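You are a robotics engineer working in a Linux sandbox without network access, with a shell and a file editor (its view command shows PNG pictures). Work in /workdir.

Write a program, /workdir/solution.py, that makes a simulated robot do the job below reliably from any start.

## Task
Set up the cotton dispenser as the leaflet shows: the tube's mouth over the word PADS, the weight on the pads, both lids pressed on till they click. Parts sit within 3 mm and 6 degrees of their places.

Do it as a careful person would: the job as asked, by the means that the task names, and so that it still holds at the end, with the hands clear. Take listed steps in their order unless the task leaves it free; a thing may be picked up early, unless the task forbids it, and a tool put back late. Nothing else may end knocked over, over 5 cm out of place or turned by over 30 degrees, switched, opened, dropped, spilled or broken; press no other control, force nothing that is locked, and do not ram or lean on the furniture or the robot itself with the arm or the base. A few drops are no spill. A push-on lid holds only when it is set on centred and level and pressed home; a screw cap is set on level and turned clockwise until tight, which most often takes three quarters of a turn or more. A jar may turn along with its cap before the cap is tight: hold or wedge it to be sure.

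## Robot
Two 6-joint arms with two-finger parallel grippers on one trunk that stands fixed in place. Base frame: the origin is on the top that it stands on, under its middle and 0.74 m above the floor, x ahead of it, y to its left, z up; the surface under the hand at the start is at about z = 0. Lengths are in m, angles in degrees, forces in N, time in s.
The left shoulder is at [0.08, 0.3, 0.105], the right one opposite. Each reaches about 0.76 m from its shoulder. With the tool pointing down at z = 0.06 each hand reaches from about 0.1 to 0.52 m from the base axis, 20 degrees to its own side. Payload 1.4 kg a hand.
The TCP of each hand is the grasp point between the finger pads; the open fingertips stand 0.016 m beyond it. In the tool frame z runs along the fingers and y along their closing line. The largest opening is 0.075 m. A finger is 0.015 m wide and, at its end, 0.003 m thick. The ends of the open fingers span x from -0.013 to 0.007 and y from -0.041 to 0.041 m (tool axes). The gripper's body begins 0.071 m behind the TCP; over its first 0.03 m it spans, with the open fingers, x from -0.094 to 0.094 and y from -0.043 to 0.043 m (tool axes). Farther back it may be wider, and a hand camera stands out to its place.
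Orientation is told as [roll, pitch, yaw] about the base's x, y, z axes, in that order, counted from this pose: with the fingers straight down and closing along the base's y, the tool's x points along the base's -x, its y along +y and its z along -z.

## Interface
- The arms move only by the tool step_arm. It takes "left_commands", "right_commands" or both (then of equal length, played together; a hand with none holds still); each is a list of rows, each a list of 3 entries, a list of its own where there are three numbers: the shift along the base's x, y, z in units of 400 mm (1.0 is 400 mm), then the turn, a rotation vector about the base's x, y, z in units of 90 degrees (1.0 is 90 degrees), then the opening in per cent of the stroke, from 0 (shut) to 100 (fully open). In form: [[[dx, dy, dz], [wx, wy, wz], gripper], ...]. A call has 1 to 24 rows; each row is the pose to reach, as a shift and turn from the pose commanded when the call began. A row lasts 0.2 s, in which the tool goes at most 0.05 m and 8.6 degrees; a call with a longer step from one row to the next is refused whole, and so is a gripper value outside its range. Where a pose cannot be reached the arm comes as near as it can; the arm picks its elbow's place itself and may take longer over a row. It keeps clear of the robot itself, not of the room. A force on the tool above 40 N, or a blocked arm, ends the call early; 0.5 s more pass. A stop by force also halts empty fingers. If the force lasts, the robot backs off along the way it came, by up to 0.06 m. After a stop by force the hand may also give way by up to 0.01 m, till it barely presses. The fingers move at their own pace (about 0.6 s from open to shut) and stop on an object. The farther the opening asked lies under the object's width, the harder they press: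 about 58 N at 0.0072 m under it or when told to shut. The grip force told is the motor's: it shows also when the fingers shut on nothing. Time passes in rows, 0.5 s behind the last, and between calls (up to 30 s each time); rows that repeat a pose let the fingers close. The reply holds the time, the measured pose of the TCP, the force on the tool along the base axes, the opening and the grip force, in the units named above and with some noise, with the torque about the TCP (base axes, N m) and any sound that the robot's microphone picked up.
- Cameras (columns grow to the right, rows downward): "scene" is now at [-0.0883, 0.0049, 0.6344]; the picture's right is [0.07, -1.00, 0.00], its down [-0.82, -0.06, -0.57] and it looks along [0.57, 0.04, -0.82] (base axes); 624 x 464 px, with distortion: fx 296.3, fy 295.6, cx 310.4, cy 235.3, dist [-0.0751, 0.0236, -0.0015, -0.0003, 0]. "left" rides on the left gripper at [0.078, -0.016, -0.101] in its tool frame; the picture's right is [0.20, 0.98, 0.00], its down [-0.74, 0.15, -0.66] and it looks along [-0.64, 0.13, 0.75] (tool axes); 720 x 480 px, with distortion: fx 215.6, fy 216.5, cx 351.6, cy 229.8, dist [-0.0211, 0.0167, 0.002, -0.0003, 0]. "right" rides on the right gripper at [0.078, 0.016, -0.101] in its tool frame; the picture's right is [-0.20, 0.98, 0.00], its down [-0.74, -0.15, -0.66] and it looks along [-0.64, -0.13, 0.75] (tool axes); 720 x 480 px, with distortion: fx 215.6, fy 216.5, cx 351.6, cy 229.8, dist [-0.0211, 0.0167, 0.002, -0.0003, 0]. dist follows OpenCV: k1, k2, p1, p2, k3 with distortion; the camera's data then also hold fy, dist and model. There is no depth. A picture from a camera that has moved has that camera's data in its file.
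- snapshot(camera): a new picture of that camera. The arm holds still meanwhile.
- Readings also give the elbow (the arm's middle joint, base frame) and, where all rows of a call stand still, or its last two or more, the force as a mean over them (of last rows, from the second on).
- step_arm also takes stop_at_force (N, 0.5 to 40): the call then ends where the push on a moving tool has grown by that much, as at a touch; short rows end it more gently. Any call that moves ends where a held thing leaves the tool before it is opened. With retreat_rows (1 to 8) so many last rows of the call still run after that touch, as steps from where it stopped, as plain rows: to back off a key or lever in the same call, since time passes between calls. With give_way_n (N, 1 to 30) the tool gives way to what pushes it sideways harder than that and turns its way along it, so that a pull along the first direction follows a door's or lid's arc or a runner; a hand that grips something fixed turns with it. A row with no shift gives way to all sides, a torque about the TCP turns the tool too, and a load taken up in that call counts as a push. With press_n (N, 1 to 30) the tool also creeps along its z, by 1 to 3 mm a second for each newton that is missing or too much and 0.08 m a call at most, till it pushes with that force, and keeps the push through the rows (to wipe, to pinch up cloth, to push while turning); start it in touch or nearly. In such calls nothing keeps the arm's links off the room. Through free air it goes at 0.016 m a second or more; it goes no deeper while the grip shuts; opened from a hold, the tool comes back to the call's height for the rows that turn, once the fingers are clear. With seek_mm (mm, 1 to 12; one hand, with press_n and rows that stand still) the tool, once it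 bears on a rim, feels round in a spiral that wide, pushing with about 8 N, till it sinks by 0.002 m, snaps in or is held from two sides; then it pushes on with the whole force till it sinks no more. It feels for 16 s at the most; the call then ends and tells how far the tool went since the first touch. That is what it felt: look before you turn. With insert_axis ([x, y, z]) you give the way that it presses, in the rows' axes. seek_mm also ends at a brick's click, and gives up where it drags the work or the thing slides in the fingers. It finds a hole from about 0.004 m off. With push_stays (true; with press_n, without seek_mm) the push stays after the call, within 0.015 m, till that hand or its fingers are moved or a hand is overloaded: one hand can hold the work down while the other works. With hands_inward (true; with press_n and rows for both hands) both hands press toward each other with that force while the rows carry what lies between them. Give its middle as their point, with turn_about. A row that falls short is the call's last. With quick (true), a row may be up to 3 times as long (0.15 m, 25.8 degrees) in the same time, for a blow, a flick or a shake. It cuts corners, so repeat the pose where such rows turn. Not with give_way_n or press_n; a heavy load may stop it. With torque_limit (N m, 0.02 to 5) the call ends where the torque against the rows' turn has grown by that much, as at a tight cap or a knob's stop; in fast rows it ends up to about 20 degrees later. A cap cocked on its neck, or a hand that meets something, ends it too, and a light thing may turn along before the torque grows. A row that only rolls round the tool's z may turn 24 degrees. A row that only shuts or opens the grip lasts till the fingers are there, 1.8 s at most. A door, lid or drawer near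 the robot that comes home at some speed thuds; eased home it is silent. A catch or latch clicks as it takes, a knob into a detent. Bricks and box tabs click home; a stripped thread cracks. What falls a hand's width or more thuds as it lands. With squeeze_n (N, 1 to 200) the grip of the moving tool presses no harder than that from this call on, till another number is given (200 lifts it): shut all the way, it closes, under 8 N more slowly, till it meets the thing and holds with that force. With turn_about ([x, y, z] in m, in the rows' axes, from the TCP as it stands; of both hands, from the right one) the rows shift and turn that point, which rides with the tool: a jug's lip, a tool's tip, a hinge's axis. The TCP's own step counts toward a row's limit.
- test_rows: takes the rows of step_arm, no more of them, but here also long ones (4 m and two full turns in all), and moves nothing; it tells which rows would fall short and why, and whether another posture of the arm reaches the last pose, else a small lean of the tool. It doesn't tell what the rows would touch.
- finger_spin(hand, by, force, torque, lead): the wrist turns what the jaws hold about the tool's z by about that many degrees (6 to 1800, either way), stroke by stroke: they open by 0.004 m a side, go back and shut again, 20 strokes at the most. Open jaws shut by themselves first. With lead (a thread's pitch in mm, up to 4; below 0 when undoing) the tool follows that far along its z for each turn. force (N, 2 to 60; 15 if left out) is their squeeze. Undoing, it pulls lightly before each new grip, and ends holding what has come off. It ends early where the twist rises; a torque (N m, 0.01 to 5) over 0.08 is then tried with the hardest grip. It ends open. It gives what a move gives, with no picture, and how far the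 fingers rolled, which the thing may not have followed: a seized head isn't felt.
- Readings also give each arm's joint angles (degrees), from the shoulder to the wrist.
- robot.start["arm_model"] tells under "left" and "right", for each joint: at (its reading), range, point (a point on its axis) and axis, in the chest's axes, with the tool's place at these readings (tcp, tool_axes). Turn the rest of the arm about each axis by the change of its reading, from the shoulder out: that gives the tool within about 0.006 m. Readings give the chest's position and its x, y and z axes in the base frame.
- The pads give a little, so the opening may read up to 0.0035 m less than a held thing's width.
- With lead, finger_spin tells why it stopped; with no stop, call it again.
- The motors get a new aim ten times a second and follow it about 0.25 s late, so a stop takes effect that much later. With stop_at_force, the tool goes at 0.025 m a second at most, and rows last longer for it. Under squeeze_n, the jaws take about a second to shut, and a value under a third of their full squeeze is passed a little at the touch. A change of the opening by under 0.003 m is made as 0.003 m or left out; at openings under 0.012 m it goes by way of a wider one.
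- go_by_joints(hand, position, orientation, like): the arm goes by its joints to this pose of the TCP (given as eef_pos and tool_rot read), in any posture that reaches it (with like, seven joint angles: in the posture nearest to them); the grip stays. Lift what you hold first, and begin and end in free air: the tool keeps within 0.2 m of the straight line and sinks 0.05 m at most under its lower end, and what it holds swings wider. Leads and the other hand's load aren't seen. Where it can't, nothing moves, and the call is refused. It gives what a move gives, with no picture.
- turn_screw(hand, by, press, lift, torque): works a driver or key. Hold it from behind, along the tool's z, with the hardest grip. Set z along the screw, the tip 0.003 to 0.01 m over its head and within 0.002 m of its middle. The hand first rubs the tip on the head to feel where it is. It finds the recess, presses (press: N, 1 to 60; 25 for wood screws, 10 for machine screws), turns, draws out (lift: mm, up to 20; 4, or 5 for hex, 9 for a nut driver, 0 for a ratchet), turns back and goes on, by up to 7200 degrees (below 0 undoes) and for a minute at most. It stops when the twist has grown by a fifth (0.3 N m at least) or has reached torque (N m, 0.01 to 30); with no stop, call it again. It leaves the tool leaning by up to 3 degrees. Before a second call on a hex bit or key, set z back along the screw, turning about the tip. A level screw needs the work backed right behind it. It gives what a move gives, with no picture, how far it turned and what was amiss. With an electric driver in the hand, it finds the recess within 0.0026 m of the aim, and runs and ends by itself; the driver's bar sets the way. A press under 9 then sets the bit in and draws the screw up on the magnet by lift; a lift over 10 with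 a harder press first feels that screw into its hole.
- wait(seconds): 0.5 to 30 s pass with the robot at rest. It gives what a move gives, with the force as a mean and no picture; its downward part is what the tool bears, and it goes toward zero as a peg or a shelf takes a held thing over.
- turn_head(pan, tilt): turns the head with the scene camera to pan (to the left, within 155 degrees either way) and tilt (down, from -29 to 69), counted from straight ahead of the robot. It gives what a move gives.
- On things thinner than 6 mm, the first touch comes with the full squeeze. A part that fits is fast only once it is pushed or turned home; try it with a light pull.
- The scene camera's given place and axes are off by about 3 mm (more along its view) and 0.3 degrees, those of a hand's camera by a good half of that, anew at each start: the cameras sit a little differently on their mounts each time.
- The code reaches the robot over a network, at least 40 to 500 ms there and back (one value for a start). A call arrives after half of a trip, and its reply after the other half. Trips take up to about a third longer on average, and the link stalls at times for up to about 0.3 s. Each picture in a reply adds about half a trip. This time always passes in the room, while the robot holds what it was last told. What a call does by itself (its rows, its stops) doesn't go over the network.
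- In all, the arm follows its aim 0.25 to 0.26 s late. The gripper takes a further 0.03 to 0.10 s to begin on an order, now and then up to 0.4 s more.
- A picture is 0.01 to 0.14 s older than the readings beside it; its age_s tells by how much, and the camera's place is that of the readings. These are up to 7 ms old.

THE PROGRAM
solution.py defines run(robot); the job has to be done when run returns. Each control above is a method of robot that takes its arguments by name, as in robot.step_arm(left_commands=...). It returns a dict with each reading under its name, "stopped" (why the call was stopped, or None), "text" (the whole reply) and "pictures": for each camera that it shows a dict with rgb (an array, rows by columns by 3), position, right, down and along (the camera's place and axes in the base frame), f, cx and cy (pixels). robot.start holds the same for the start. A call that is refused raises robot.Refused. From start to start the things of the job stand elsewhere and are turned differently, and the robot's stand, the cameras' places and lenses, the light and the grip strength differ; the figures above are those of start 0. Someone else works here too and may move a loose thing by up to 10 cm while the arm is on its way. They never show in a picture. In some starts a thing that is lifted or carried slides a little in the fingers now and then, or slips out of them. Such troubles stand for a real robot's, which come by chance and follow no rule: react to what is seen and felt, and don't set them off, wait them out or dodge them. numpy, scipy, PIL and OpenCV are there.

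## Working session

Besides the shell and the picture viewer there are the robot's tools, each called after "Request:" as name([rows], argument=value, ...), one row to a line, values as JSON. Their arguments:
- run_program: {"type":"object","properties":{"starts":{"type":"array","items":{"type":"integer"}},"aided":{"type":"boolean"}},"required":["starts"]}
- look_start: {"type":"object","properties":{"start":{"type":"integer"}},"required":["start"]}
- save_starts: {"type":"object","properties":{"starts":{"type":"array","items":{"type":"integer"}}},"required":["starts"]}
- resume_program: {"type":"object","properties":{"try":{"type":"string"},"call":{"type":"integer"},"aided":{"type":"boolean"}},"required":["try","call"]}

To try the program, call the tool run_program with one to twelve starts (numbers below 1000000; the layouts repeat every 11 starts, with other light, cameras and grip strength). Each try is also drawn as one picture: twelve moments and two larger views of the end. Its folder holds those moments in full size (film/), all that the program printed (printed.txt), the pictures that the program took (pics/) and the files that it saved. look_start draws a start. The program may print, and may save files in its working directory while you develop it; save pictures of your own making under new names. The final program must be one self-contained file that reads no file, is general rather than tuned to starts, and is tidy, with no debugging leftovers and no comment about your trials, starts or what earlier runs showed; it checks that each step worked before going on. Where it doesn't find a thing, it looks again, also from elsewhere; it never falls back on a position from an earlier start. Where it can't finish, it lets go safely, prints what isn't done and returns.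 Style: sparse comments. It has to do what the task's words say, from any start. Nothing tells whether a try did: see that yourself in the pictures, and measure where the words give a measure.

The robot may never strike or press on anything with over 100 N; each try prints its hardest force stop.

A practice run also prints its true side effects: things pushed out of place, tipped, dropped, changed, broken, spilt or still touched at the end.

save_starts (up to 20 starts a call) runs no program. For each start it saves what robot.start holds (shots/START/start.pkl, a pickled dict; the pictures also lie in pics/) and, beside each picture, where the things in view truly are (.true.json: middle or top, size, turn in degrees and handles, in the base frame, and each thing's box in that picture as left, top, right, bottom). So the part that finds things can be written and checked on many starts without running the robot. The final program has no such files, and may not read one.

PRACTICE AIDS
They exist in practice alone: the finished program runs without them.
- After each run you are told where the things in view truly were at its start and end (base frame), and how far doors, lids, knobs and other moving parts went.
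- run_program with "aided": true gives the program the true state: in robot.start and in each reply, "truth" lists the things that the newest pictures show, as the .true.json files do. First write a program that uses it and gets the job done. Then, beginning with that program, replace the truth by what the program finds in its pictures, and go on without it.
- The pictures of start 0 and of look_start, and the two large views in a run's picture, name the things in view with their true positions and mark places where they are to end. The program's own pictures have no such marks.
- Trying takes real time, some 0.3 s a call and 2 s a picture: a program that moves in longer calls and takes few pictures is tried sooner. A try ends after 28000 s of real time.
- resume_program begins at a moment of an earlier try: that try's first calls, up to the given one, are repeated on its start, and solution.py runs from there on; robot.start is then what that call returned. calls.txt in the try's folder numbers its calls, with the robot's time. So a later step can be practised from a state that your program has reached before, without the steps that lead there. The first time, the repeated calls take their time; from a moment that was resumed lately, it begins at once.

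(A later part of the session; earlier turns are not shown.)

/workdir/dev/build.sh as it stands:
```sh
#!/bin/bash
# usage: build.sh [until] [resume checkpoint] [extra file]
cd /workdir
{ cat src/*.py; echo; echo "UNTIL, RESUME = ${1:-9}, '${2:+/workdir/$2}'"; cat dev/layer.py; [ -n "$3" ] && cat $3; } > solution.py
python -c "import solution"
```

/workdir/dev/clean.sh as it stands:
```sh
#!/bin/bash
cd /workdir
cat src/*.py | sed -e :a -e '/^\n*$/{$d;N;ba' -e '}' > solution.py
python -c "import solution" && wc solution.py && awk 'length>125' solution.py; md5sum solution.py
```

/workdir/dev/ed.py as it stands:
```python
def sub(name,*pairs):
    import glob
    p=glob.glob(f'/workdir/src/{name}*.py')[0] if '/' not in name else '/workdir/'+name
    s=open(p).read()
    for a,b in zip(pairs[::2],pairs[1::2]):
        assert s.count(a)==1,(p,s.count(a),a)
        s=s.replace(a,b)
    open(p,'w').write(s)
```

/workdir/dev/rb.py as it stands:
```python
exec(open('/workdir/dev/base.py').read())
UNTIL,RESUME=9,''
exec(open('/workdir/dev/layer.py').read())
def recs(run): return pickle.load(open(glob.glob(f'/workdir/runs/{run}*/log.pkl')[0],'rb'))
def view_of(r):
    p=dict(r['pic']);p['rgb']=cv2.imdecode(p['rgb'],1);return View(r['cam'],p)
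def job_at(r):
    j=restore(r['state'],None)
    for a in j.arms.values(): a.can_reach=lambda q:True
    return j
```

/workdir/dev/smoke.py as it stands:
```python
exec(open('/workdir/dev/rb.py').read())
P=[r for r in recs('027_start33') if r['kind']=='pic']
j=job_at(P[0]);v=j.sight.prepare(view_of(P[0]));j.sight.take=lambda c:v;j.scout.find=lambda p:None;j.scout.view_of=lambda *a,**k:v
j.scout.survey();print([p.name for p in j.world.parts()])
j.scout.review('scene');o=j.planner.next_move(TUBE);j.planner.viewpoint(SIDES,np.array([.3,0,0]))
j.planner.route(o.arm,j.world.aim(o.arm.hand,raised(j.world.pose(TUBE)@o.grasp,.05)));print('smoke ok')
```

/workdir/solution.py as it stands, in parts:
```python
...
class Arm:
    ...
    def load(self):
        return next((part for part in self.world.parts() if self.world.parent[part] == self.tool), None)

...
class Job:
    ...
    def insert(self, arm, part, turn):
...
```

```bash
cd /workdir && cat src/g_arm.py src/c_parts.py; sed -n 1,30p src/a_geom.py
```

```text
# ---------------------------------------------------------------- driving an arm

class Arm:
    """Drives one arm through postures, with each joint's command led ahead by its friction."""

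    STIFFNESS = np.array([80.0, 80, 80, 10, 10, 10])

    def __init__(self, robot, hand, world):
        self.robot, self.hand, self.world, self.tool = robot, hand, world, (hand, 'tool')
        self.heading, self.drag = np.zeros(6), np.zeros((2, 6))
        self.read(robot.start)
        self.first, self.bias, self.evidence = self.pose, np.zeros(3), 0.04 * np.eye(3)
        self.command, self.opening, self.hold, self.clicks = self.pose, self.width, None, 0
        world.add_arm(hand, self.q, inv(self.pose) @ View(hand, robot.start['pictures'][hand]).told)

    def read(self, reply):
        turn = Rotation.from_euler('xyz', reply[self.hand + '_tool_rot'], degrees=True).as_matrix()
        self.pose = frame(reply[self.hand + '_eef_pos'], turn @ DOWN)
        self.q, self.width = inverse(self.hand, self.pose), reply[self.hand + '_width']

    def sync(self, pose):
        """Takes over the pose that comes with a picture, with the steady bias that the plain readings have."""
        A = np.eye(3) - (pose @ inv(self.first))[:3, :3]
        gap = np.clip((self.pose - pose)[:3, 3] - A @ self.bias, -1.5 * MM, 1.5 * MM)
        self.evidence += A.T @ A
        self.bias += np.linalg.solve(self.evidence, A.T @ gap)
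        self.pose = frame(A @ self.bias) @ pose
        self.q = inverse(self.hand, self.pose)
        self.world.move(self.hand, self.q, self.heading)

    def load(self):
        return next((part for part in self.world.parts() if self.world.parent[part] == self.tool), None)

    def grips(self):
        return -4.5 * MM < self.width - self.hold.width < 2.5 * MM

    def rows(self, poses):
        grip, turn, rows = float(np.clip(100 * self.opening / STROKE, 0, 100)), np.zeros(3), []
        for T in poses:
            short = rotvec(T[:3, :3] @ self.command[:3, :3].T)
            turn = short if np.linalg.norm(short - turn) < np.pi else short - 2 * np.pi * unit(short)
            rows.append([((T - self.command)[:3, 3] / 0.4).tolist(), (turn / (90 * DEG)).tolist(), grip])
        return {self.hand + '_commands': rows}

    def can_reach(self, postures):
        return 'fall short' not in self.robot.test_rows(**self.rows(forward(self.hand, postures)))['text']

    def play(self, poses, **options):
        try:
            reply = self.robot.step_arm(**self.rows(poses), **options)
        except self.robot.Refused as refusal:
            raise Trouble(f'the {self.hand} arm refused a move ({refusal})') from None
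        self.read(reply)
        self.world.move(self.hand, self.q, self.heading)
        self.clicks += 'snap' in reply['text'] or 'click' in reply['text']
        if reply['stopped']:
            self.command = self.pose
            raise Trouble(f"the {self.hand} arm was stopped ({reply['stopped']})")
        if 'out of reach' in reply['text']:
            self.reset()
            raise Shortfall(f'the {self.hand} arm fell short')
        self.command = poses[-1]

    def reset(self):
        """Rows count from the commanded pose, so it is set anew once it is no longer known."""
        for T in (self.pose, self.command):
            with suppress(self.robot.Refused):
                turn = Rotation.from_matrix(T[:3, :3] @ DOWN).as_euler('xyz', degrees=True)
                self.read(self.robot.go_by_joints(hand=self.hand, position=T[:3, 3].tolist(), orientation=turn.tolist()))
                self.command = T
                return self.world.move(self.hand, self.q, self.heading)

    def send(self, postures):
        poses = [self.command]
        for T in forward(self.hand, np.array(postures)):
            last, way = poses[-1], untwist(inv(poses[-1]) @ T)
            n = int(max(np.linalg.norm(way[:3]) / 0.048, np.linalg.norm(way[3:]) / (8.3 * DEG))) + 1
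            poses += [last @ twist(way * (k + 1) / n) for k in range(n)]
        for i in range(1, len(poses), 24):
            self.play(poses[i:i + 24])

    def lead(self, q, way):
        """The command under which joints that come the given way (0: at rest) stop at q."""
        T, joints, _ = skeleton(self.hand, q * [0, 1, 1, 1, 1, 1])
        load = abs(np.dot([2.0, 2.3, 1.1], np.r_[joints[2:4, 0], T[0, 3]] - joints[1, 0]))
        friction = np.array([0.45, 0.15 + load, 1.25, 1.2, 1.05, 0.9]) * DEG
        return q + way * friction + (self.drag[0] * (1 - way) + self.drag[1] * (1 + way)) / 2

    def learn(self, goal, way):
        if np.abs(goal - self.q).max() > (3.5 if goal[2] > -45 * DEG else 6) * DEG:  # a stretched arm follows loosely
            raise Trouble(f'something holds the {self.hand} arm back')
        miss = np.clip(goal - self.q, -DEG, DEG)
        self.drag = np.clip(self.drag + 0.45 * miss * [way < 0, way > 0], -1.5 * DEG, 1.5 * DEG)

    def follow(self, path, pace=0.03, free=True):
        """Goes through the postures, easing in and out; pace is the longest row."""
        path = np.vstack([self.q, path])
        shift = np.linalg.norm(np.diff(forward(self.hand, path)[:, :3, 3], axis=0), axis=1)
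        gone = np.r_[0, np.cumsum(np.maximum(shift, 0.25 * np.abs(np.diff(path, axis=0)).max(1)) + 1e-9)]
        n = int(gone[-1] / pace) + 3
        speed = np.minimum(np.minimum(np.arange(n), np.arange(n)[::-1]) + 1, 3)
        at = np.r_[0, np.cumsum(speed)] / speed.sum() * gone[-1]
        path = np.array([np.interp(at, gone, joint) for joint in path.T]).T
        ways = np.sign(np.diff(path, axis=0)) * (np.ptp(path, axis=0) > 0.25 * DEG)
        rows = [self.lead(q, way) for q, way in zip(path[1:], ways)]
        self.heading = np.where(ways[-1], ways[-1], self.heading)
        self.send(rows + rows[-1:] * 2 + [self.lead(path[-1], 0)])
        if free:
            self.learn(path[-1], ways[-1] * (ways[-1] * (path[-1] - path[-6:][0]) > 0.7 * DEG))

    def stroke(self, goal, way):
        """Backs joints off and runs them up to the goal: from rest they would stick, then jump."""
        self.heading = np.where(way, way, self.heading)
        self.send([self.lead(goal - way * 0.8 * DEG, -way)] * 2 + [self.lead(goal, way)] * 3 + [self.lead(goal, 0)])
        self.learn(goal, way)

    def bow(self, angle, push=0.0):
        """Turns the shoulder alone, then bears down with push newtons; the other joints hold."""
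        way = np.eye(6)[1] * np.sign(angle)
        brace = -push * jacobian(self.hand, self.q, TIP)[2] / self.STIFFNESS
        rows = [self.lead(self.q + way * abs(angle) * t, way) + brace * t for t in (0.3, 0.7, 1, 1, 1)]
        self.heading = np.where(way, way, self.heading)
        self.send(rows + [self.lead(self.q + way * abs(angle) / 2, 0)])

    def rest(self):
        self.send([self.lead(self.q, 0)] * 3)

    def grip(self, opening, squeeze=None):
        unchanged, self.opening = opening == self.opening, min(opening, STROKE)
        for _ in range(0 if unchanged else 6):
            before = self.width
            self.play([self.command] * 2, **({'squeeze_n': squeeze} if squeeze else {}))
            if abs(self.width - before) < 0.4 * MM or abs(self.width - self.opening) < MM:
                break


class Grip:
    """A way to hold a part, given in millimetres and degrees.

    tip: height of the fingertips. width: between the jaws. lean: of the part when it is put down.
    slant, spread: the best angle between the fingers and the part's axis, and its latitude.
    grasps: tool poses in the part's frame, by slant and yaw, with the finger pads on that axis.
    """

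    def __init__(self, tip, width, lean=0, slant=15, spread=20):
        self.tip, self.width, self.lean = tip * MM, width * MM, lean * DEG
        slants = np.r_[-180:-40:10, 50:180:10] * DEG if lean else TILTS
        self.costs = (((np.abs(slants) if lean else slants)[:, None] / DEG - slant) / spread) ** 2
        height = (tip + 6 * np.cos(slants) + 5.5 * np.abs(np.sin(slants))) * MM
        axes = pointing(YAWS, slants[:, None])
        self.grasps = frame(UP * height[:, None, None] - axes[..., 2] * 10 * MM, axes)


class Part:
    """What is known of a part beforehand, given in millimetres, degrees and newtons.

    body: solids for collision checks. period: the turn after which it looks the same, 0 if round.
    home, seat: the part that takes it, and its place there. entry: height of that part's opening.
    play: room to each side there. grips: the usual one, and one to shift it when that won't do.
    shape, aloft, fallen: how it looks on the table, off it, and fallen over by one of the leans.
    """

    def __init__(self, name, shape, body, period, home=None, seat=(0, 0, 0), entry=0,
                 play=0, squeeze=0, grips=(None,), aloft=None, fallen=None, leans=(90,)):
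        self.name, self.shape, self.body, self.period = name, shape, np.array(body) * MM, period * DEG
        self.home, self.seat, self.entry, self.play = home, frame(np.array(seat) * MM), entry * MM, play * MM
        self.squeeze, self.grips, self.grip = squeeze, grips, grips[0]
        self.aloft, self.fallen, self.leans = aloft or shape, fallen or shape, np.array(leans) * DEG
        self.height, self.radius = self.body[:, 3].max(), np.hypot(*self.body[:, :2].T).max()
        self.screen = shape if shape.solids else fallen or Shape().solid(*body[0])
        a = np.arange(8) * np.pi / 4
        around = np.c_[np.cos(a), np.sin(a)]
        self.hull = np.array([(*p, z) for hx, hy, z0, z1 in self.body for z in np.linspace(z0, z1, 3)
                              for p in (around.round() * [hx, hy] if hy else around * hx)])

    def shape_at(self, T, on_table=False):
        if lean_of(T) > 45 * DEG:
            return self.fallen
        return self.shape.on_table() if on_table else self.aloft if T[2, 3] > 8 * MM else self.shape

    def grips_at(self, T):
        return self.grips[1:] if lean_of(T) > 120 * DEG else self.grips if lean_of(T) > 45 * DEG else self.grips[:1]

    def leaning(self, lean, roll=0.0):
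        """Its pose on the table at that lean, with its middle over the origin."""
        T = frame(R=spin(0, lean) @ spin(2, roll)) @ frame(-UP * self.height / 2)
        return raised(T, -apply(T, self.hull)[:, 2].min())


def block_shape():
    shape = Shape(6).rect(102, 46, 28, TOP, cut=6).rect(102, 46, 0.4, cut=6, weight=0.3).solid(102, 46, 0, 28)
    shape.ring(27.8, 28, BRIGHT, at=(-61.5, -0.4), sign=-1).ring(19.8, 28, BRIGHT, at=(66.25, -0.4), sign=-1)
    shape.rect(24.9, 24.9, 28, BRIGHT, at=(6.4, -0.4), sign=-1)
    for z, out in ((6.1, -1), (22.3, 1)):
        shape.line((-92, -46.2, z), (92, -46.2, z), (0, 0, out), BRIGHT, weight=0.5)
    return shape


def bottle():
    return Shape().ring(18.6, 2.3, TEAL).barrel(18.6, 3, 74, TEAL).solid(18.6, 0, 2.3, 76).cylinder(11.85, 86.8, 106)


def knob():
    return Shape(3, BAMBOO).cylinder(8.7, 15, 27.7, 0.4, 0.5)


def band():
    shape = Shape(3).ring(17, 22.5, PINK, rise=-1).ring(17, 51.7, PINK, rise=1)
    return shape.barrel(17, 22.5, 51.7, PINK).solid(17, 0, 3, 70)


def disc(top):
    shape = Shape(3).ring(22.45, top).solid(22.45, 0, top - 0.25, top).solid(5.5, 0, top, 22)
    return shape.ring(6.6, 23, TOP, weight=0.4).solid(6.6, 0, 22, 23)


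def beaker(walls):
    shape = Shape(5, BRIGHT, 0.27).rect(22.55, 22.55, 88, RIM, 1.8).rect(20.55, 20.55, 6.5, weight=0.5)
    return shape.barrel(4, 5, 84, weight=walls, core=20)


def flank():
    """The upper side of the lying jar, on which its thick floor shows as a darker band."""
    shape = Shape(3)
    for y, z, out in ((23, 0.7, -1), (21, 6.3, -1), (23, 87.5, 1)):
        shape.line((-18, y, z), (18, y, z), (0, 0, out), BRIGHT)
    return shape


JAR_FLANK = flank()
LEAFLETS = [Part('leaflet', Shape(10).rect(210, 148.5, 0, BRIGHT), [(212, 150, -40, 0)], 360) for _ in range(2)]
LEAFLET_STANCE = frame((0, 0, 0.138), spin(0, 58.7 * DEG))
BLOCK = Part('block', block_shape(), [(102, 46, 0, 28)], 360)
TUBE = Part(
    'tube', Shape(proof=0.27).ring(25.4, 118.2, RIM, 2.4).barrel(26.95, 6, 112, BRIGHT, 0.4)
    .ring(24.35, 18.1, BRIGHT, weight=0.4).window(26.95, 43.3, 18.7, 44.6, TRIM, 1.6, 1.3),
    [(27, 0, 0, 118)], 360, BLOCK, (-61.5, -0.4, 14), entry=28, play=0.8, squeeze=30,
    grips=[Grip(94, 54), Grip(18, 54, 90, 120, 40)], fallen=Shape(5, proof=0.42).drum(27, 0, 118), leans=(90, 180))
PADS = Part(
    'pad stack', Shape().cylinder(22.4, 2.3, 65.3, foot=0.7),
    [(22.5, 0, 0, 66)], 0, TUBE, (0, 0, 18), entry=118, play=1.6, squeeze=20,
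    grips=[Grip(50, 45), Grip(27, 45, 90, 90)], fallen=Shape(4, BRIGHT).drum(22.4, 0.5, 65.3))
WEIGHT = Part(
    'weight', disc(7.3),
    [(23, 0, 0, 8), (7, 0, 8, 23)], 0, TUBE, (0, 0, 84), entry=118, play=1.3, squeeze=40,
    grips=[Grip(11, 13, spread=12), Grip(0, 45, 45, 90)], aloft=disc(6.6).ring(22.45, 1, FOOT),
    fallen=Shape(3).ring(22.45, 0).solid(22.45, 0, 0, 0.3), leans=(135,))
ROUND_LID = Part(
    'round lid', knob().cylinder(26.8, 7.9, 15.2).cylinder(23.4, 3, 7.9, 0.4),
    [(27, 0, 0, 15), (8, 0, 15, 28)], 0, TUBE, (0, 0, 110.7), entry=118, play=1.2, squeeze=40,
    grips=[Grip(16.5, 16), Grip(5, 54, 45, 90)], leans=(145,))
JAR = Part(
    'jar', beaker(0.5),
    [(24, 24, 0, 88)], 90, BLOCK, (6.4, -0.4, 14), entry=28, play=0.9, squeeze=30,
    grips=[Grip(64, 48), Grip(16, 48, 90, 120, 40)],
    aloft=beaker(0.3).barrel(1.5, 8, 84, weight=0.3, core=19.8).rect(23.4, 23.4, 1.2, FOOT, cut=4),
    fallen=Shape(5, proof=0.42).box(23.3, 0.7, 87.5), leans=(90, 180))
BUDS = Part(
    'bud sheaf', band(),
    [(18, 0, 0, 73)], 0, JAR, (0, 0, 6), entry=88, play=2.5, squeeze=20,
    grips=[Grip(56, 35), Grip(30, 35, 90, 90)], fallen=band().barrel(17, 3, 13, BRIGHT).barrel(17, 61, 71, BRIGHT))
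SQUARE_LID = Part(
    'square lid', knob().rect(23.9, 23.9, 14.9, TOP).rect(23.9, 23.9, 8.2).solid(23.9, 23.9, 8.2, 14.9)
    .rect(20.8, 20.8, 3, weight=0.4).solid(20.8, 20.8, 3, 8.2),
    [(24, 24, 0, 15), (8, 0, 15, 28)], 90, JAR, (0, 0, 80.5), entry=88, play=1.2, squeeze=40,
    grips=[Grip(16.5, 16), Grip(5, 48, 45, 90)], leans=(90, 142))
TONER = Part(
    'toner', bottle().window(18.7, 68.6, 28, 62.5, TEAL),
    [(19, 0, 0, 84), (12, 0, 84, 106)], 360, BLOCK, (66.25, -0.4, 14), entry=28, play=0.8, squeeze=40,
    grips=[Grip(88, 24), Grip(40, 37, 90, 90)], fallen=bottle())
STEPS = (TUBE, PADS, WEIGHT, ROUND_LID, JAR, BUDS, SQUARE_LID, TONER)
LIDS = (ROUND_LID, SQUARE_LID)
TWO_ENDED = (TUBE, PADS, JAR, BUDS)


"""Assembles the cotton dispenser: tube, pads, weight, round lid, jar, buds, square lid, toner.

Edge models of the parts are fitted to the pictures. One Kalman filter holds the parts' poses
together with the errors of arms and cameras, and every grasp and insertion is aimed by it.
Poses are 4x4 matrices in metres; a part's origin is the middle of its foot, its front is -y.
"""
from collections import namedtuple
from contextlib import suppress
from copy import copy
from itertools import combinations, groupby, product

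import cv2
import numpy as np
from scipy.spatial.transform import Rotation

MM = 1e-3
DEG = np.pi / 180
UP = np.array([0.0, 0.0, 1.0])
DOWN = np.diag([-1.0, 1.0, -1.0])
SIDES = {'left': 1, 'right': -1}
YAWS = np.arange(0, 360, 7.5) * DEG
TILTS = np.r_[-60:-10:10, -10:66:5] * DEG


class Trouble(Exception):
    """A step did not go as it should."""


class Shortfall(Trouble):
    """The robot kept an arm from going all the way."""
```

```bash
cd /workdir && python - <<'E'
import pickle,glob
s=pickle.load(open(sorted(glob.glob('shots/*/start.pkl'))[0],'rb'))
print([k for k in s], s['head pan, tilt'])
import sys; sys.path.insert(0,'dev')
from ed import sub
sub('k_', """        for pan in (30, -30, 0):
            self.robot.turn_head(pan=pan, tilt=58)
""", """        for pan, tilt in ((30, 58), (-30, 58), self.robot.start['head pan, tilt']):
            self.robot.turn_head(pan=pan, tilt=tilt)
""")
E
dev/build.sh && python dev/smoke.py; dev/clean.sh; awk 'length>120' solution.py | wc -l; python -m pyflakes solution.py 2>&1 | head
```

```text
['stopped', 'text', 'time_s', 'left_eef_pos', 'left_tool_rot', 'left_force', 'left_wrist_torque', 'left_width', 'left_grip_force', 'left_joint angles', 'left_elbow', 'right_eef_pos', 'right_tool_rot', 'right_force', 'right_wrist_torque', 'right_width', 'right_grip_force', 'right_joint angles', 'right_elbow', 'chest position', 'chest axes', 'head pan, tilt', 'pictures', 'arm_model'] [3.9, 55.2]
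['leaflet', 'leaflet', 'block', 'toner', 'bud sheaf', 'round lid', 'square lid', 'pad stack', 'tube', 'weight']
smoke ok
 1927 12185 95355 solution.py
0bd95416188e57c4161664cde4ac7e73  solution.py
8
python3.13: No module named pyflakes
```

```bash
cd /workdir && sed -n 30,200p src/a_geom.py; cat src/b_shape.py src/d_view.py
```

```text
    """The robot kept an arm from going all the way."""


# ---------------------------------------------------------------- geometry

def rot(v):
    return cv2.Rodrigues(np.asarray(v, float))[0]


def spin(axis, angle):
    R = np.zeros(np.shape(angle) + (3, 3))
    i, j = (axis + 1) % 3, (axis + 2) % 3
    R[..., axis, axis] = 1
    R[..., i, i] = R[..., j, j] = np.cos(angle)
    R[..., j, i], R[..., i, j] = np.sin(angle), -np.sin(angle)
    return R


def rotvec(R):
    return Rotation.from_matrix(R).as_rotvec()


def frame(p=(0, 0, 0), R=np.eye(3)):
    T = np.zeros(np.broadcast_shapes(np.shape(p)[:-1], np.shape(R)[:-2]) + (4, 4))
    T[..., :3, :3], T[..., :3, 3], T[..., 3, 3] = R, p, 1
    return T


def upright(x, y, z=0.0, yaw=0.0):
    return frame((x, y, z), spin(2, yaw))


def pointing(yaw, tilt):
    """Tool axes with the jaws closing level and the fingers leaning toward yaw by tilt."""
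    return spin(2, yaw) @ spin(1, -tilt) @ DOWN


def twist(v):
    return frame(v[:3], rot(v[3:]))


def untwist(T):
    return np.r_[T[:3, 3], rotvec(T[:3, :3])]


def inv(T):
    return frame(-T[:3, :3].T @ T[:3, 3], T[:3, :3].T)


def adjoint(T):
    A = np.zeros((6, 6))
    A[:3, :3] = A[3:, 3:] = T[:3, :3]
    A[:3, 3:] = np.cross(T[:3, 3], T[:3, :3].T).T
    return A


def apply(T, P):
    return P @ np.swapaxes(T[..., :3, :3], -1, -2) + (T[:3, 3] if T.ndim == 2 else T[..., None, :3, 3])


def raised(T, dz):
    return frame(np.multiply.outer(dz, UP)) @ T


def sigmas(level, height, lean, yaw):
    """Standard deviations of a pose, from millimetres and degrees."""
    return np.array([level * MM, level * MM, height * MM, lean * DEG, lean * DEG, yaw * DEG])


def unit(v):
    return v / np.maximum(np.linalg.norm(v, axis=-1, keepdims=True), 1e-12)


def wrap(a, period=2 * np.pi):
    return (a + period / 2) % period - period / 2


def yaw_of(T):
    return np.arctan2(T[1, 0] - T[0, 1], T[0, 0] + T[1, 1])


def lean_of(T):
    return np.arccos(np.clip(T[2, 2], -1, 1))


# ---------------------------------------------------------------- models of the parts

# Kinds of edge: steps to a brighter, bamboo, pink or teal inside; bright and teal lines; any step;
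# the edge of a top face, which is brighter than the wall under it; the near foot of a wall.
BRIGHT, BAMBOO, PINK, TEAL, RIM, TRIM, STEP, TOP, FOOT = range(9)
MIXES = np.float32([[0.33, 0.34, 0.33], [0.4, 0.5, -0.9], [1.1, -2.6, 1.5], [-1.5, 0.4, 1.1],
                    [0.33, 0.34, 0.33], [-1, 0.4, 0.3]])


class Shape:
    """Edges and opaque solids of a part, given in millimetres.

    skin: the kind of its outline. proof: the quality of fit that shows it to be there.
    """

    def __init__(self, spacing=4.0, skin=STEP, proof=0.45):
        self.spacing, self.skin, self.proof = spacing, skin, proof
        self.rows = np.zeros((0, 12))
        self.barrels = []
        self.solids = []

    @staticmethod
    def _rows(P, along, out, kind, width, weight):
        one = np.ones((len(P), 1))
        return np.hstack([P * MM, along * one * MM, out * one, one * [kind, width * MM, weight]])

    def _line(self, a, b, out, kind, width=0.0, weight=1.0):
        a, b = np.array(a, float), np.array(b, float)
        n = max(1, round(np.linalg.norm(b - a) / self.spacing))
        P = a + np.outer((np.arange(n) + 0.5) / n, b - a)
        return self._rows(P, (b - a) / n, unit(np.array(out, float)), kind, width, weight)

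    def line(self, a, b, out, kind=STEP, width=0.0, weight=1.0):
        self.rows = np.vstack([self.rows, self._line(a, b, out, kind, width, weight)])
        return self

    def ring(self, r, z, kind=STEP, width=0.0, weight=1.0, at=(0, 0), arc=180.0, sign=1, rise=0):
        n = max(6, round(2 * arc * DEG * r / self.spacing))
        a = ((np.arange(n) + 0.5) / n * 2 - 1) * arc * DEG
        out = np.c_[np.sin(a), -np.cos(a), 0 * a]
        along = np.cross(UP, out) * 2 * arc * DEG * r / n
        rows = self._rows(out * r + [*at, z], along, UP * rise if rise else out * sign, kind, width, weight)
        self.rows = np.vstack([self.rows, rows])
        return self

    def rect(self, hx, hy, z, kind=STEP, width=0.0, weight=1.0, at=(0, 0), cut=1.0, sign=1):
        c = np.array([*at, z])
        for s in (-1, 1):
            self.line(c + [cut - hx, s * hy, 0], c + [hx - cut, s * hy, 0], (0, s * sign, 0), kind, width, weight)
            self.line(c + [s * hx, cut - hy, 0], c + [s * hx, hy - cut, 0], (s * sign, 0, 0), kind, width, weight)
        return self

    def window(self, r, arc, z0, z1, kind, width=0.0, weight=1.0):
        for s, z in ((1, z0), (-1, z1)):
            x, y = s * r * np.sin(arc * DEG), -r * np.cos(arc * DEG)
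            self.line((x, y, z0 + 1), (x, y, z1 - 1), (s * y, -s * x, 0), kind, width, weight)
            self.ring(r, z, kind, width, weight, arc=arc - 2, rise=s)
        return self

    def barrel(self, r, z0, z1, kind=STEP, weight=1.0, core=0.0):
        """An upright wall at the distance r round a square of half-width core."""
        self.barrels.append((r, z0, z1, kind, weight, np.array(list(product((-core, core), repeat=2)))))
        return self

    def solid(self, hx, hy, z0, z1):
        """A box, or a cylinder of radius hx where hy is 0."""
        self.solids.append(np.array([hx, hy, z0, z1]) * MM)
        return self

    def cylinder(self, r, z0, z1, weight=1.0, foot=1.0):
        if foot:
            self.ring(r, z0, weight=weight * foot)
        return self.ring(r, z1, TOP, weight=weight).barrel(r, z0, z1, weight=weight).solid(r, 0, z0, z1)

    def drum(self, r, z0, z1):
        return self.ring(r, z0).ring(r, z1).barrel(r, z0, z1).solid(r, 0, z0, z1)

    def box(self, h, z0, z1):
        for x, y in product((-h, h), repeat=2):
            self.line((x, y, z0 + 1), (x, y, z1 - 1), (x, y, 0))
        return self.rect(h, h, z0).rect(h, h, z1).solid(h, h, z0, z1)

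    def on_table(self):
        """The same shape where it is sure to be brighter than its own shadow."""
        shape = copy(self)
        shape.skin = BRIGHT if self.skin == STEP else self.skin
        return shape

    def edges(self, eye):
        """All edge samples, with the outlines of the upright walls as seen from eye."""
        rows = [self.rows]
        for r, z0, z1, kind, weight, corners in self.barrels:
            x, y = (eye[:2] / MM - corners).T
            for s in (-1, 1) if np.hypot(x, y).min() > 1.5 * r else ():
                a = np.arctan2(y, x) + s * np.arccos(r / np.hypot(x, y))
                k = np.argmin(s * wrap(a - np.arctan2(eye[1], eye[0])))
                out = np.array([np.cos(a[k]), np.sin(a[k])])
                end = corners[k] + r * out
                rows.append(self._line((*end, z0), (*end, z1), (*out, 0), kind, 0, weight))
        return np.vstack(rows)

    def hides(self, eye, P, shrink=0.0, reach=1.0):
        """Which rays from eye through the points P meet a solid before reach."""
        d = P - eye
        d = np.where(np.abs(d) < 1e-9, 1e-9, d)
        hit = np.zeros(len(P), bool)
        for hx, hy, z0, z1 in self.solids:
            spans = [(np.array([[z0 + shrink], [z1 - shrink]]) - eye[2]) / d[:, 2]]
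            if hy:
                spans += [(np.array([[shrink - h], [h - shrink]]) - eye[i]) / d[:, i] for i, h in enumerate((hx, hy))]
            else:
                a, b = (d[:, :2] ** 2).sum(1), d[:, :2] @ eye[:2]
                root = np.sqrt(np.maximum(b * b - a * (eye[:2] @ eye[:2] - (hx - shrink) ** 2), 0))
                spans.append(np.array([-b - root, -b + root]) / a)
            spans = np.array(spans)
            hit |= np.maximum(spans.min(1).max(0), 0) < np.minimum(spans.max(1).min(0), reach)
        return hit


# ---------------------------------------------------------------- fitting models to pictures

Fit = namedtuple('Fit', 'pose info pull count quality strain')


class View:
    """One picture, and the fitting of edge models to it."""

    def __init__(self, name, picture):
        self.name = name
        rgb = np.asarray(picture['rgb'], np.float32)
        self.size = np.array(rgb.shape[1::-1])
        self.focal = np.array([picture['f'], picture.get('fy', picture['f'])])
        self.centre = np.array([picture['cx'], picture['cy']])
        self.dist = np.array(picture.get('dist', np.zeros(5)), float)
        axes = np.c_[picture['right'], picture['down'], picture['along']]
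        self.told = frame(picture['position'], Rotation.from_matrix(axes).as_matrix())
        grey = rgb.mean(2) + 1
        lit = grey > np.percentile(grey, 35)
        self.level = float(np.median(grey[lit]))
        self.rgb = cv2.GaussianBlur(rgb / np.median(rgb[lit] / grey[lit, None], 0), (0, 0), 0.6)
        grey = self.rgb.mean(2)
        self.noise = max(0.5, 1.48 * float(np.median(np.abs(grey[:, 2:] - grey[:, :-2])[lit[:, 2:]])))
        self.covered, self.stale = np.zeros((2, *grey.shape), np.uint8)

    def compare(self, earlier, spared):
        """Marks as stale where no edge has come or gone since an earlier picture, except round a point."""
        if np.allclose(self.told, earlier.told, atol=1e-3):
            change = self.rgb - earlier.rgb * np.median((self.rgb + 1) / (earlier.rgb + 1))
            change = np.abs(cv2.GaussianBlur(change, (0, 0), 1.5) - cv2.GaussianBlur(change, (0, 0), 5)).max(2)
            self.stale |= cv2.erode(np.uint8(change < 5 * np.median(change)), np.ones((11, 11)))
            cv2.circle(self.stale, self.project(spared).astype(int).tolist(), 30, 0, -1)

    def project(self, P):
        z = np.maximum(P[..., 2], 1e-3)
        x, y = np.clip(P[..., 0] / z, -4, 4), np.clip(P[..., 1] / z, -4, 4)
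        k1, k2, p1, p2, k3 = self.dist
        r2 = x * x + y * y
        k = 1 + r2 * (k1 + r2 * (k2 + r2 * k3))
        u = x * k + 2 * p1 * x * y + p2 * (r2 + 2 * x * x)
        v = y * k + 2 * p2 * x * y + p1 * (r2 + 2 * y * y)
        return np.stack([u, v], -1) * self.focal + self.centre

    def sample(self, uv, image=None):
        image = self.rgb if image is None else image
        flat = uv.reshape(-1, 2).astype(np.float32)
        n = len(flat)
        grid = np.pad(flat, ((0, -n % 1024), (0, 0))).reshape(-1, 1024, 2)
        out = cv2.remap(image, grid, None, cv2.INTER_LINEAR, borderMode=cv2.BORDER_REPLICATE)
        return out.reshape((-1,) + image.shape[2:])[:n].reshape(uv.shape[:-1] + image.shape[2:])

    def shows(self, P, uv, masked=True):
        seen = (P[..., 2] > 0.015) & (uv > 4).all(-1) & (uv < self.size - 5).all(-1)
        return seen & (self.sample(uv, self.covered) == 0) if masked else seen

    def cover(self, P, margin=2):
        """Marks the hull of the points P (camera frame) as hidden."""
        if len(P) and P[:, 2].min() > 0.005:
            hull = cv2.convexHull(np.clip(self.project(P), -4000, 4000).round().astype(np.int32))
            cv2.fillConvexPoly(self.covered, hull, 255)
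            cv2.polylines(self.covered, [hull], True, 255, 2 * margin)

    def outline(self, shape, M, screens=(), masked=True, framed=True):
        """The edge samples of a shape at pose M (camera frame) that this picture can show."""
        eye = inv(M)[:3, 3]
        E = shape.edges(eye)
        P = apply(M, E[:, :3])
        seen = ~shape.hides(eye, E[:, :3], 0.1 * MM) & (self.shows(P, self.project(P), masked) | (not framed))
        for other, pose in screens:
            back = inv(pose)
            seen &= ~other.hides(back[:3, 3], apply(back, P), -0.7 * MM, 0.98)
        ray = unit(E[:, :3] - eye)
        across = np.cross(ray, unit(E[:, 3:6]))
        seen &= (np.linalg.norm(across, axis=1) > 0.2) & ((E[:, 9] != RIM) | (ray[:, 2] < -0.17))
        seen &= (E[:, 9] != FOOT) | ((ray * E[:, 6:9]).sum(1) < 0)
        seen &= (E[:, 9] != TEAL) | (np.abs((unit(across) * E[:, 6:9]).sum(1)) > 0.25)
        pixel = unit(across) * (P[:, 2] ** 2 / np.linalg.norm(P, axis=1) / self.focal[0])[:, None]
        inner, crowded = np.ones(len(E), bool), np.zeros(len(E), bool)
        for s in (-1, 1):  # an inner edge right beside the outline can't be told from it
            near, far = (shape.hides(eye, E[:, :3] + s * k * pixel, reach=9) for k in (0.5, 3.0))
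            crowded |= near & ~far
            inner &= near
        E[~inner & (E[:, 9] >= STEP), 9] = shape.skin
        E[E[:, 9] == TOP, 9] = BRIGHT
        return E[seen & ~(inner & crowded)]

    def trace(self, E, M):
        """Pixels, tangents, outward normals, line widths, and pixel motion per twist of the part."""
        R = M[:3, :3]
        P = apply(M, E[:, :3])
        uv = self.project(P)
        D = np.stack([self.project(P + 1e-5 * R[:, i]) - uv for i in range(3)], 2) / 1e-5
        along = np.einsum('nij,nj->ni', D, E[:, 3:6])
        normal = unit(along[:, ::-1] * [1, -1])
        out = np.einsum('ni,nij,nj->n', normal, D, E[:, 6:9])
        normal *= np.where(out < 0, -1, 1)[:, None]
        gain = np.linalg.norm(np.einsum('ni,nij->nj', normal, D), axis=1)
        width = E[:, 10] * np.where(E[:, 9] == RIM, np.abs(out), gain)
        return uv, along, normal, width, np.concatenate([D, np.cross(E[:, None, :3], D)], 2)

    def contrast(self, kind, at, normal, width, along=None, image=None, reach=1.0):
        """Edge strength, in units of noise, at pixels at[sample, trial]."""
        out = np.zeros(at.shape[:2], np.float32)
        for k in np.unique(kind).astype(int):
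            i = kind == k
            n = normal[i] if normal.ndim == 3 else normal[i, None]
            taps = [0] if along is None else [t * along[i, None] for t in (-0.4, -0.2, 0, 0.2, 0.4)]

            def colour(offset):
                return sum(self.sample(at[i] + offset * n + t, image) for t in taps) / len(taps)

            if k == STEP:
                d = colour(-reach) - colour(reach)
                grey = d @ MIXES[BRIGHT]
                out[i] = np.sqrt(np.maximum(2 * (d * d) @ MIXES[BRIGHT] - grey ** 2, 0))
            elif k < RIM:
                out[i] = (colour(-reach) - colour(reach)) @ MIXES[k]
            else:
                mix = MIXES[k]
                w = width[i].reshape(i.sum(), -1, 1)
                middle = (colour(w / 4) + colour(-w / 4)) @ mix / 2
                a, b = (middle - colour(s * (w / 2 + 1.3 * reach)) @ mix for s in (-1, 1))
                out[i] = (a * b > 0) * ((a + b) / 2 - 0.25 * np.sign(a) * np.abs(a - b))
        return out / self.noise

    def match(self, E, M, reach):
        """For each sample: offset to the likeliest edge along its normal, trust in it, Jacobian."""
        uv, along, normal, width, J = self.trace(E, M)
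        d = np.arange(-reach - 0.5, reach + 0.6, 0.5)
        c = self.contrast(E[:, 9], uv[:, None] + d[:, None] * normal[:, None], normal, width, along).clip(0)
        mid = c[:, 1:-1]
        peak = (mid >= c[:, :-2]) & (mid > c[:, 2:])
        merit = peak * mid / (mid + 8) * np.exp(-0.5 * (d[1:-1] / (0.7 * reach)) ** 2)
        i, k = np.arange(len(E)), merit.argmax(1) + 1
        a, b, e = c[i, k - 1], c[i, k], c[i, k + 1]
        offset = d[k] + 0.25 * np.clip((a - e) / np.minimum(a - 2 * b + e, -1e-6), -1, 1)
        trust = (merit.max(1) > 0) * b ** 3 / (b ** 3 + 2.2 ** 3)
        return offset, trust, np.einsum('ni,nij->nj', normal, J)

    def refine(self, shape, M0, prior, start, screens=(), masked=True, reaches=(4, 3, 2, 2)):
        """Pulls the pose onto the nearest edges. Gives a Fit, or None where too little shows."""
        stiff, M = np.linalg.inv(prior), start
        for reach in reaches:
            E = self.outline(shape, M, screens, masked)
            if len(E) < 12:
                return None
            offset, trust, J = self.match(E, M, reach)
            away, step = untwist(inv(M0) @ M), np.zeros(6)
            for scale in np.geomspace(reach * 0.7, max(0.45, reach * 0.2), 5):
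                agree = trust / (1 + ((offset - J @ step) / scale / 1.5) ** 2) ** 2
                w = agree * E[:, 11] / 0.6 ** 2
                step = np.linalg.solve(J.T * w @ J + stiff, J.T @ (w * offset) - stiff @ away)
            M = M @ twist(step)
        w *= min(1.0, 250 / max(w.sum(), 1e-6))
        away, info = untwist(inv(M0) @ M), J.T * w @ J
        return Fit(M, info, info @ away + J.T @ (w * (offset - J @ step)), len(E),
                   float(agree @ E[:, 11] / E[:, 11].sum()), float(away @ stiff @ away))

    def fit(self, shape, M, prior, screens=(), masked=True):
        """Best pose near M, where prior is the covariance of M's error as a twist of the part."""
        E = self.outline(shape, M, screens, masked)
        if len(E) < 12:
            return None
        E = E[::len(E) // 130 + 1]
        uv, _, normal, width, J = self.trace(E, M)
        shift = J.mean(0)
        spread = shift @ prior @ shift.T
        span = np.minimum(3.2 * np.sqrt(np.diag(spread)), 60)
        starts = [M]
        if span.max() > 3:
            pitch = max(1.0, span.max() / 25)
            grid = np.stack(np.meshgrid(*(np.arange(-s, s + pitch, pitch) for s in span)), -1).reshape(-1, 2)
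            pull = grid @ np.linalg.inv(spread)
            cost = (pull * grid).sum(1)
            grid, steps, cost = grid[cost < 12], pull[cost < 12] @ shift @ prior, cost[cost < 12]
            at = uv[:, None] + np.einsum('nij,kj->nki', J, steps)
            c = self.contrast(E[:, 9], at, normal, width, image=cv2.GaussianBlur(self.rgb, (0, 0), 1.1), reach=1.6)
            score = E[:, 11] @ (c / (np.abs(c) + 3)) / E[:, 11].sum() - 0.003 * cost
            for _ in range(3):
                if len(score) and score.max() > 0:
                    k = score.argmax()
                    starts.append(M @ twist(steps[k]))
                    score[np.linalg.norm(grid - grid[k], axis=1) < 4] = 0
        fits = [self.refine(shape, M, prior, s, screens, masked, (5, 4, 3) if span.max() > 12 else (3,)) for s in starts]
        fits = [self.refine(shape, M, prior, f.pose, screens, masked, (2,)) for f in fits if f]
        best = max(filter(None, fits), key=lambda f: f.quality - 0.003 * f.strain, default=None)
        return best and self.refine(shape, M, prior, best.pose, screens, masked, (3, 2, 2))

    def support(self, shape, M, par=0.0):
        """Summed edge strength along the outline; each sample scores from -1 to 1, less par."""
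        E = self.outline(shape, M)
        if not len(E):
            return 0.0
        uv, along, normal, width, _ = self.trace(E, M)
        c = self.contrast(E[:, 9], uv[:, None], normal, width, along)[:, 0]
        return E[:, 11] @ (c / (np.abs(c) + 2) - par)

    def scan(self, part, camera, stances, area):
        """Poses of a part that rests, in one of the stances, within a table area; the likeliest first."""
        back, tile, found = inv(camera), 0.16 * camera[2, 3], []
        extent = np.ptp(part.shape.rows[:, :3], axis=0).max()
        blurred = {}
        for x in np.arange(area[0][0] + tile / 2, area[1][0] + tile / 2, tile):
            for y in np.arange(area[0][1] + tile / 2, area[1][1] + tile / 2, tile):
                middle = apply(back, np.array([x, y, 0.03]))
                if middle[2] < 0.06 or (np.abs(self.project(middle) - self.centre) > 0.55 * self.size).any():
                    continue
                pixel = middle[2] / self.focal[0]
                blur = int(np.clip(extent / pixel / 45 + 0.5, 1, 3))
                if blur not in blurred:
                    blurred[blur] = cv2.GaussianBlur(self.rgb, (0, 0), 0.7 * blur)
                n = int(tile / (1.4 * blur * pixel)) + 1
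                shifts = np.array([(i, j, 0) for i in range(n) for j in range(n)]) / n * tile - [tile / 2, tile / 2, 0]
                shifts = shifts[(shifts[:, :2] + [x, y] < area[1] + MM).all(1)]
                for stance in stances:
                    T = frame((x, y, 0)) @ stance
                    E = self.outline(part.shape_at(T, True), back @ T, framed=False)
                    if len(E) < 12:
                        continue
                    E = E[::len(E) // 60 + 1]
                    uv, _, normal, width, _ = self.trace(E, back @ T)
                    if np.linalg.cond(np.cov(uv.T)) > 18:  # a disc seen edge-on would fit any line
                        continue
                    P = apply(back, apply(T, E[:, :3])[:, None] + shifts).astype(np.float32)
                    at = self.project(P)
                    c = self.contrast(E[:, 9], at, normal, width, image=blurred[blur], reach=blur)
                    w = E[:, 11:] * self.shows(P, at)
                    score = (w * c / (np.abs(c) + 2)).sum(0) / np.maximum(w.sum(0), 0.7 * E[:, 11].sum())
                    found.append((score.max(), frame(shifts[score.argmax()]) @ T))
        return [T for _, T in sorted(found, key=lambda f: -f[0])]
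```

```bash
cd /workdir && cat src/e_kin.py src/f_world.py; awk 'length>120 {print FILENAME": "FNR": "length}' src/*.py
```

```text
# ---------------------------------------------------------------- kinematics

# Joints: swing, shoulder, elbow, wrist pitch, wrist tilt, roll. With all at zero the upper arm
# stands upright, the forearm points ahead and the tool down.
LIMITS = np.array([[-148, -88, -70, -178, -88, -118], [148, 118, 85, -2, 88, 118]]) * DEG
AXES = (2, 1, 1, 1, 0, 2)
LINKS = np.array([[20, 0, 0], [0, 0, 264], [245, 0, 60], [0, 0, -73.9], [0, 0, 0], [-44, 0, -166.3]]) * MM
ROOTS = {hand: np.array([0.06, 0.3 * side, 0.105]) for hand, side in SIDES.items()}


def skeleton(hand, q):
    """Tool pose, joint positions and joint axes; q may be a stack of postures."""
    R, p = np.eye(3), ROOTS[hand] + 0 * q[..., :3]
    points, axes = [], []
    for i, axis in enumerate(AXES):
        R = R @ spin(axis, q[..., i])
        points.append(p)
        axes.append(R[..., axis])
        p = p + R @ LINKS[i]
    return frame(p, R @ DOWN), np.stack(points, -2), np.stack(axes, -2)


def forward(hand, q):
    return skeleton(hand, q)[0]


def inverse(hand, T):
    """Posture for a tool pose, or a stack of them; the elbow is past its limit where it is too far."""
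    R = T[..., :3, :3] @ DOWN
    wrist = T[..., :3, 3] - R @ LINKS[5] - ROOTS[hand]
    swing = np.arctan2(wrist[..., 1], wrist[..., 0])
    R = spin(2, -swing) @ R
    pitch = np.arctan2(R[..., 0, 2], R[..., 2, 2])
    x = np.hypot(wrist[..., 0], wrist[..., 1]) - LINKS[0, 0] - LINKS[3, 2] * np.sin(pitch)
    z = wrist[..., 2] - LINKS[3, 2] * np.cos(pitch)
    upper, fore, span = LINKS[1, 2], np.linalg.norm(LINKS[2]), np.hypot(x, z)
    bend = np.arccos(np.clip((span ** 2 - upper ** 2 - fore ** 2) / (2 * upper * fore), -1, 1))
    shoulder = np.arctan2(x, z) - np.arctan2(fore * np.sin(bend), upper + fore * np.cos(bend))
    elbow = bend - np.arctan2(*LINKS[2, ::2])
    return np.stack([swing, shoulder, elbow, pitch - shoulder - elbow,
                     -np.arcsin(np.clip(R[..., 1, 2], -1, 1)), np.arctan2(R[..., 1, 0], R[..., 1, 1])], -1)


def jacobian(hand, q, point):
    """Motion of a point of the tool, and the tool's turn, per turn of each joint."""
    T, points, axes = skeleton(hand, q)
    return np.c_[np.cross(axes, apply(T, point) - points), axes].T


def leeway(q):
    """Angle left to the nearest joint limit."""
    return np.minimum(q - LIMITS[0], LIMITS[1] - q).min(-1)


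# ---------------------------------------------------------------- the robot's own shape

STROKE = 75 * MM
TIP = np.array([0, 0, 16 * MM])
FINGER_OUTLINE = np.array([[5.4, 24.4, -50.5], [5.4, 8, -11.3], [5, 3.5, 16], [5, 0.7, 16], [-5.5, 0.7, 16.3],
                           [-18.5, 0.7, 2.5], [-51, 2.8, -33.7]])
FINGER_ROOT = np.array([[6, 25, -70], [6, 0, -70], [-75, 0, -60], [-75, 25, -60]])
BRACKET = np.array(list(product((-32, 32), (-38, 38), (-24, 60)))) * MM  # of the upper arm, round the shoulder
UPPER_ARM = slice(-5, None)  # among the balls


def fingers(points, width):
    """A finger's points (mm, y from its inner face) on both jaws."""
    return [(points + [0, width / MM / 2, 0]) * [1, side, 1] for side in (-1, 1)]


def finger_shape(width):
    shape = Shape(3)
    for side, P in zip((-1, 1), fingers(FINGER_OUTLINE, width)):
        for k in range(len(P) - 1):
            shape.line(P[k], P[k + 1], (0, side * np.sign(k - 2), -(k == 2)), BRIGHT)
    return shape


def gripper_hulls(width):
    """Convex pieces of the gripper as its own camera sees it."""
    pieces = fingers(FINGER_OUTLINE[1:6], width) + fingers(np.r_[FINGER_OUTLINE[[0, 1, 5]], FINGER_ROOT], width)
    return [P * MM for P in pieces + [np.array(list(product((6, -94), (-45, 45), (-60, -130))))]]


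def balls(hand, q, width):
    """Centres (for a stack of postures) and radii of balls that fill the arm and the gripper."""
    finger = np.array([[3, 2, 14], [-3, 2, 14], [3, 4, 2], [-15, 3, 2], [3, 6, -11], [-27, 5, -11], [3, 12, -25],
                       [-18, 12, -25], [-40, 10, -25], [3, 20, -42], [-26, 20, -42], [-55, 18, -42]])
    groups = [(np.vstack(fingers(finger, width)), 2),
              (np.vstack(fingers(np.array([[x, 14, -58] for x in (-6, -31, -56, -81)]), width)), 13),
              ([(x, y, -75) for x in (-9, -44, -79) for y in (-29, 0, 29)], 17),
              ([(-44, 0, z) for z in (-110, -145, -180)], 36),
              ([(84, -17 * SIDES[hand], -109), (30, -8 * SIDES[hand], -120)], 29)]
    T, joints, axes = skeleton(hand, q)
    _, shoulder, elbow, wrist, hinge, _ = joints.swapaxes(0, 1)
    knuckle = elbow + spin(2, q[:, 0]) @ spin(1, q[:, 1] + q[:, 2]) @ (UP * LINKS[2])
    links = [hinge + 0.065 * axes[:, 4], *np.linspace(wrist, knuckle, 6), *np.linspace(elbow, shoulder, 5, False)]
    centres = np.concatenate([apply(T, np.vstack([P for P, _ in groups]) * MM), np.stack(links, 1)], 1)
    return centres, np.array([r for P, r in groups for _ in P] + [45] * len(links)) * MM


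def elbow_room(hand, q, width):
    """Distance left, for a stack of postures, till the robot holds the hand off its own body."""
    y, side = width / MM / 2, SIDES[hand]
    spots = np.array([(x, s * (y + out), z, r) for s in (-1, 1)
                      for x, out, z, r in ((-7, 10, -66, 13), (-60, 10, -66, 13), (0, 2, 14, 2))]
                     + [(86, -21 * side, -127, 9), (61, -11 * side, -130, 6)]) * MM
    T, joints, _ = skeleton(hand, q)
    P = apply(T, spots[:, :3])
    foot, out, upper = P - ROOTS[hand] * [1, 1, 0], P - joints[:, [1]], unit(joints[:, [2]] - joints[:, [1]])
    offsets = [np.maximum(np.abs(foot) - [0, 0, 0.12], 0), np.maximum(np.abs(foot) - [0.007, 0.085, 0.043], 0),
               out - upper * (out * upper).sum(-1, keepdims=True).clip(0), P * [1, 1, 0]]
    gaps = np.linalg.norm(offsets, axis=-1) - np.reshape([0.065, 0.042, 0.053, 0.06], (4, 1, 1))
    return (gaps - spots[:, 3]).min((0, 2))


# ---------------------------------------------------------------- where everything is

class World:
    """Kalman filter over a tree of poses: the parts, the cameras, and the arms with their errors."""

    WANDER = sigmas(1.0, 1.0, 0.25, 0.25)

    def __init__(self):
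        self.slot, self.parent, self.told, self.value = {}, {}, {}, {}
        self.posture, self.heading = {}, {}
        self.cov = np.zeros((0, 0))
        self.put('scene', np.eye(4), sigmas(3.5, 7, 0.35, 0.35))

    def add_arm(self, hand, q, mount):
        self.posture[hand], self.heading[hand], self.told[hand] = q, np.zeros(6), mount
        self.put((hand, 'zero'), np.zeros(6), np.array([1.2, 1.2, 1.2, 2.2, 2.2, 2.2]) * DEG)
        self.put((hand, 'play'), np.array([-0.2, 0, 0, 0, -0.2, -0.1]) * DEG, np.full(6, 0.1 * DEG))
        self.put((hand, 'root'), frame(ROOTS[hand]), sigmas(7, 6, 0.7, 0.7))
        self.put((hand, 'tool'), np.eye(4), self.WANDER, (hand, 'root'))
        self.put(hand, np.eye(4), sigmas(1.8, 3.5, 0.2, 0.2), (hand, 'tool'))

    def put(self, key, value, sigma, parent=None):
        if key not in self.slot:
            self.slot[key] = slice(len(self.cov), len(self.cov) + 6)
            self.cov = np.pad(self.cov, (0, 6))
        i = self.slot[key]
        self.cov[i] = self.cov[:, i] = 0
        self.cov[i, i] = np.diag(sigma ** 2)
        self.parent[key], self.value[key] = parent, value

    def forget(self, part):
        self.value.pop(part, None)
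        self.parent[part] = None

    def save(self):
        return dict(self.slot), dict(self.parent), dict(self.value), self.cov.copy()

    def restore(self, saved):
        self.slot, self.parent, self.value, self.cov = (item.copy() for item in saved)

    def parts(self):
        return [key for key in self.value if isinstance(key, Part)]

    def offset(self, hand):
        return self.value[hand, 'zero'] + self.value[hand, 'play'] * self.heading[hand]

    def chain(self, key):
        """A pose in the base frame, and its twist per error of the state."""
        if key is None:
            return np.eye(4), np.zeros((6, len(self.cov)))
        T, J = self.chain(self.parent[key])
        if isinstance(key, tuple) and key[1] == 'tool':
            hand = key[0]
            tool, points, axes = skeleton(hand, self.posture[hand] + self.offset(hand))
            T = T @ frame(-ROOTS[hand])
            J[:, self.slot[hand, 'zero']] = adjoint(T) @ np.c_[np.cross(points, axes), axes].T
            J[:, self.slot[hand, 'play']] = J[:, self.slot[hand, 'zero']] * self.heading[hand]
            T = T @ tool
        T = T @ self.told.get(key, np.eye(4)) @ self.value[key]
        J[:, self.slot[key]] = adjoint(T)
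        return T, J

    def pose(self, key):
        return self.chain(key)[0]

    def middle(self, part):
        return apply(self.pose(part), UP * part.height / 2)

    def relative(self, base, key):
        (A, Ja), (B, Jb) = self.chain(base), self.chain(key)
        return inv(A) @ B, adjoint(inv(B)) @ (Jb - Ja)

    def stand(self, hand):
        return self.value[hand, 'root'] @ frame(-ROOTS[hand])

    def aim(self, hand, T):
        """The joint readings with which the tool truly is at T."""
        return inverse(hand, inv(self.stand(hand)) @ T @ inv(self.value[hand, 'tool'])) - self.offset(hand)

    def reach(self, hand, q):
        return self.stand(hand) @ forward(hand, q + self.offset(hand)) @ self.value[hand, 'tool']

    def move(self, hand, q, heading):
        """New joint readings; the error that the arm's model leaves over fades with the way gone."""
        key = hand, 'tool'
        keep, i = np.exp(-np.linalg.norm(q - self.posture[hand]) / (50 * DEG)), self.slot[key]
        self.value[key] = twist(keep * untwist(self.value[key]))
        self.cov[i] *= keep
        self.cov[:, i] *= keep
        self.cov[i, i] += np.diag(self.WANDER ** 2) * (1 - keep ** 2)
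        self.posture[hand], self.heading[hand] = q, heading

    def jolt(self, key, sigma, height=0.0):
        """Covariance of a disturbance along the base's axes, about a point on the part's axis."""
        A = adjoint(frame(UP * height, self.pose(key)[:3, :3].T))
        return A * sigma ** 2 @ A.T

    def loosen(self, key, cov):
        self.cov[self.slot[key], self.slot[key]] += cov

    def attach(self, key, parent):
        self.value[key], H = self.relative(parent, key)
        self.parent[key] = parent
        self.cov[self.slot[key]] = H @ self.cov
        self.cov[:, self.slot[key]] = self.cov @ H.T

    def update(self, H, info, pull, floor=0.0):
        gain = self.cov @ H.T @ np.linalg.inv(np.eye(len(H)) + info @ (H @ self.cov @ H.T + floor))
        step = gain @ pull
        self.cov -= gain @ info @ H @ self.cov
        self.cov = (self.cov + self.cov.T) / 2
        for key, value in self.value.items():
            d = step[self.slot[key]]
            self.value[key] = value + d if value.ndim == 1 else value @ twist(d)

    def assume(self, base, key, T, sigma):
        """Takes in that the pose of key on base is T, within sigma."""
        M, H = self.relative(base, key)
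        self.update(H, np.diag(sigma ** -2), untwist(inv(M) @ T) / sigma ** 2)


src/d_view.py: 184: 121
src/g_arm.py: 69: 121
src/h_sight.py: 23: 125
src/i_plan.py: 64: 125
src/i_plan.py: 175: 123
src/i_plan.py: 234: 121
src/j_hands.py: 61: 121
src/k_scout.py: 143: 123
```

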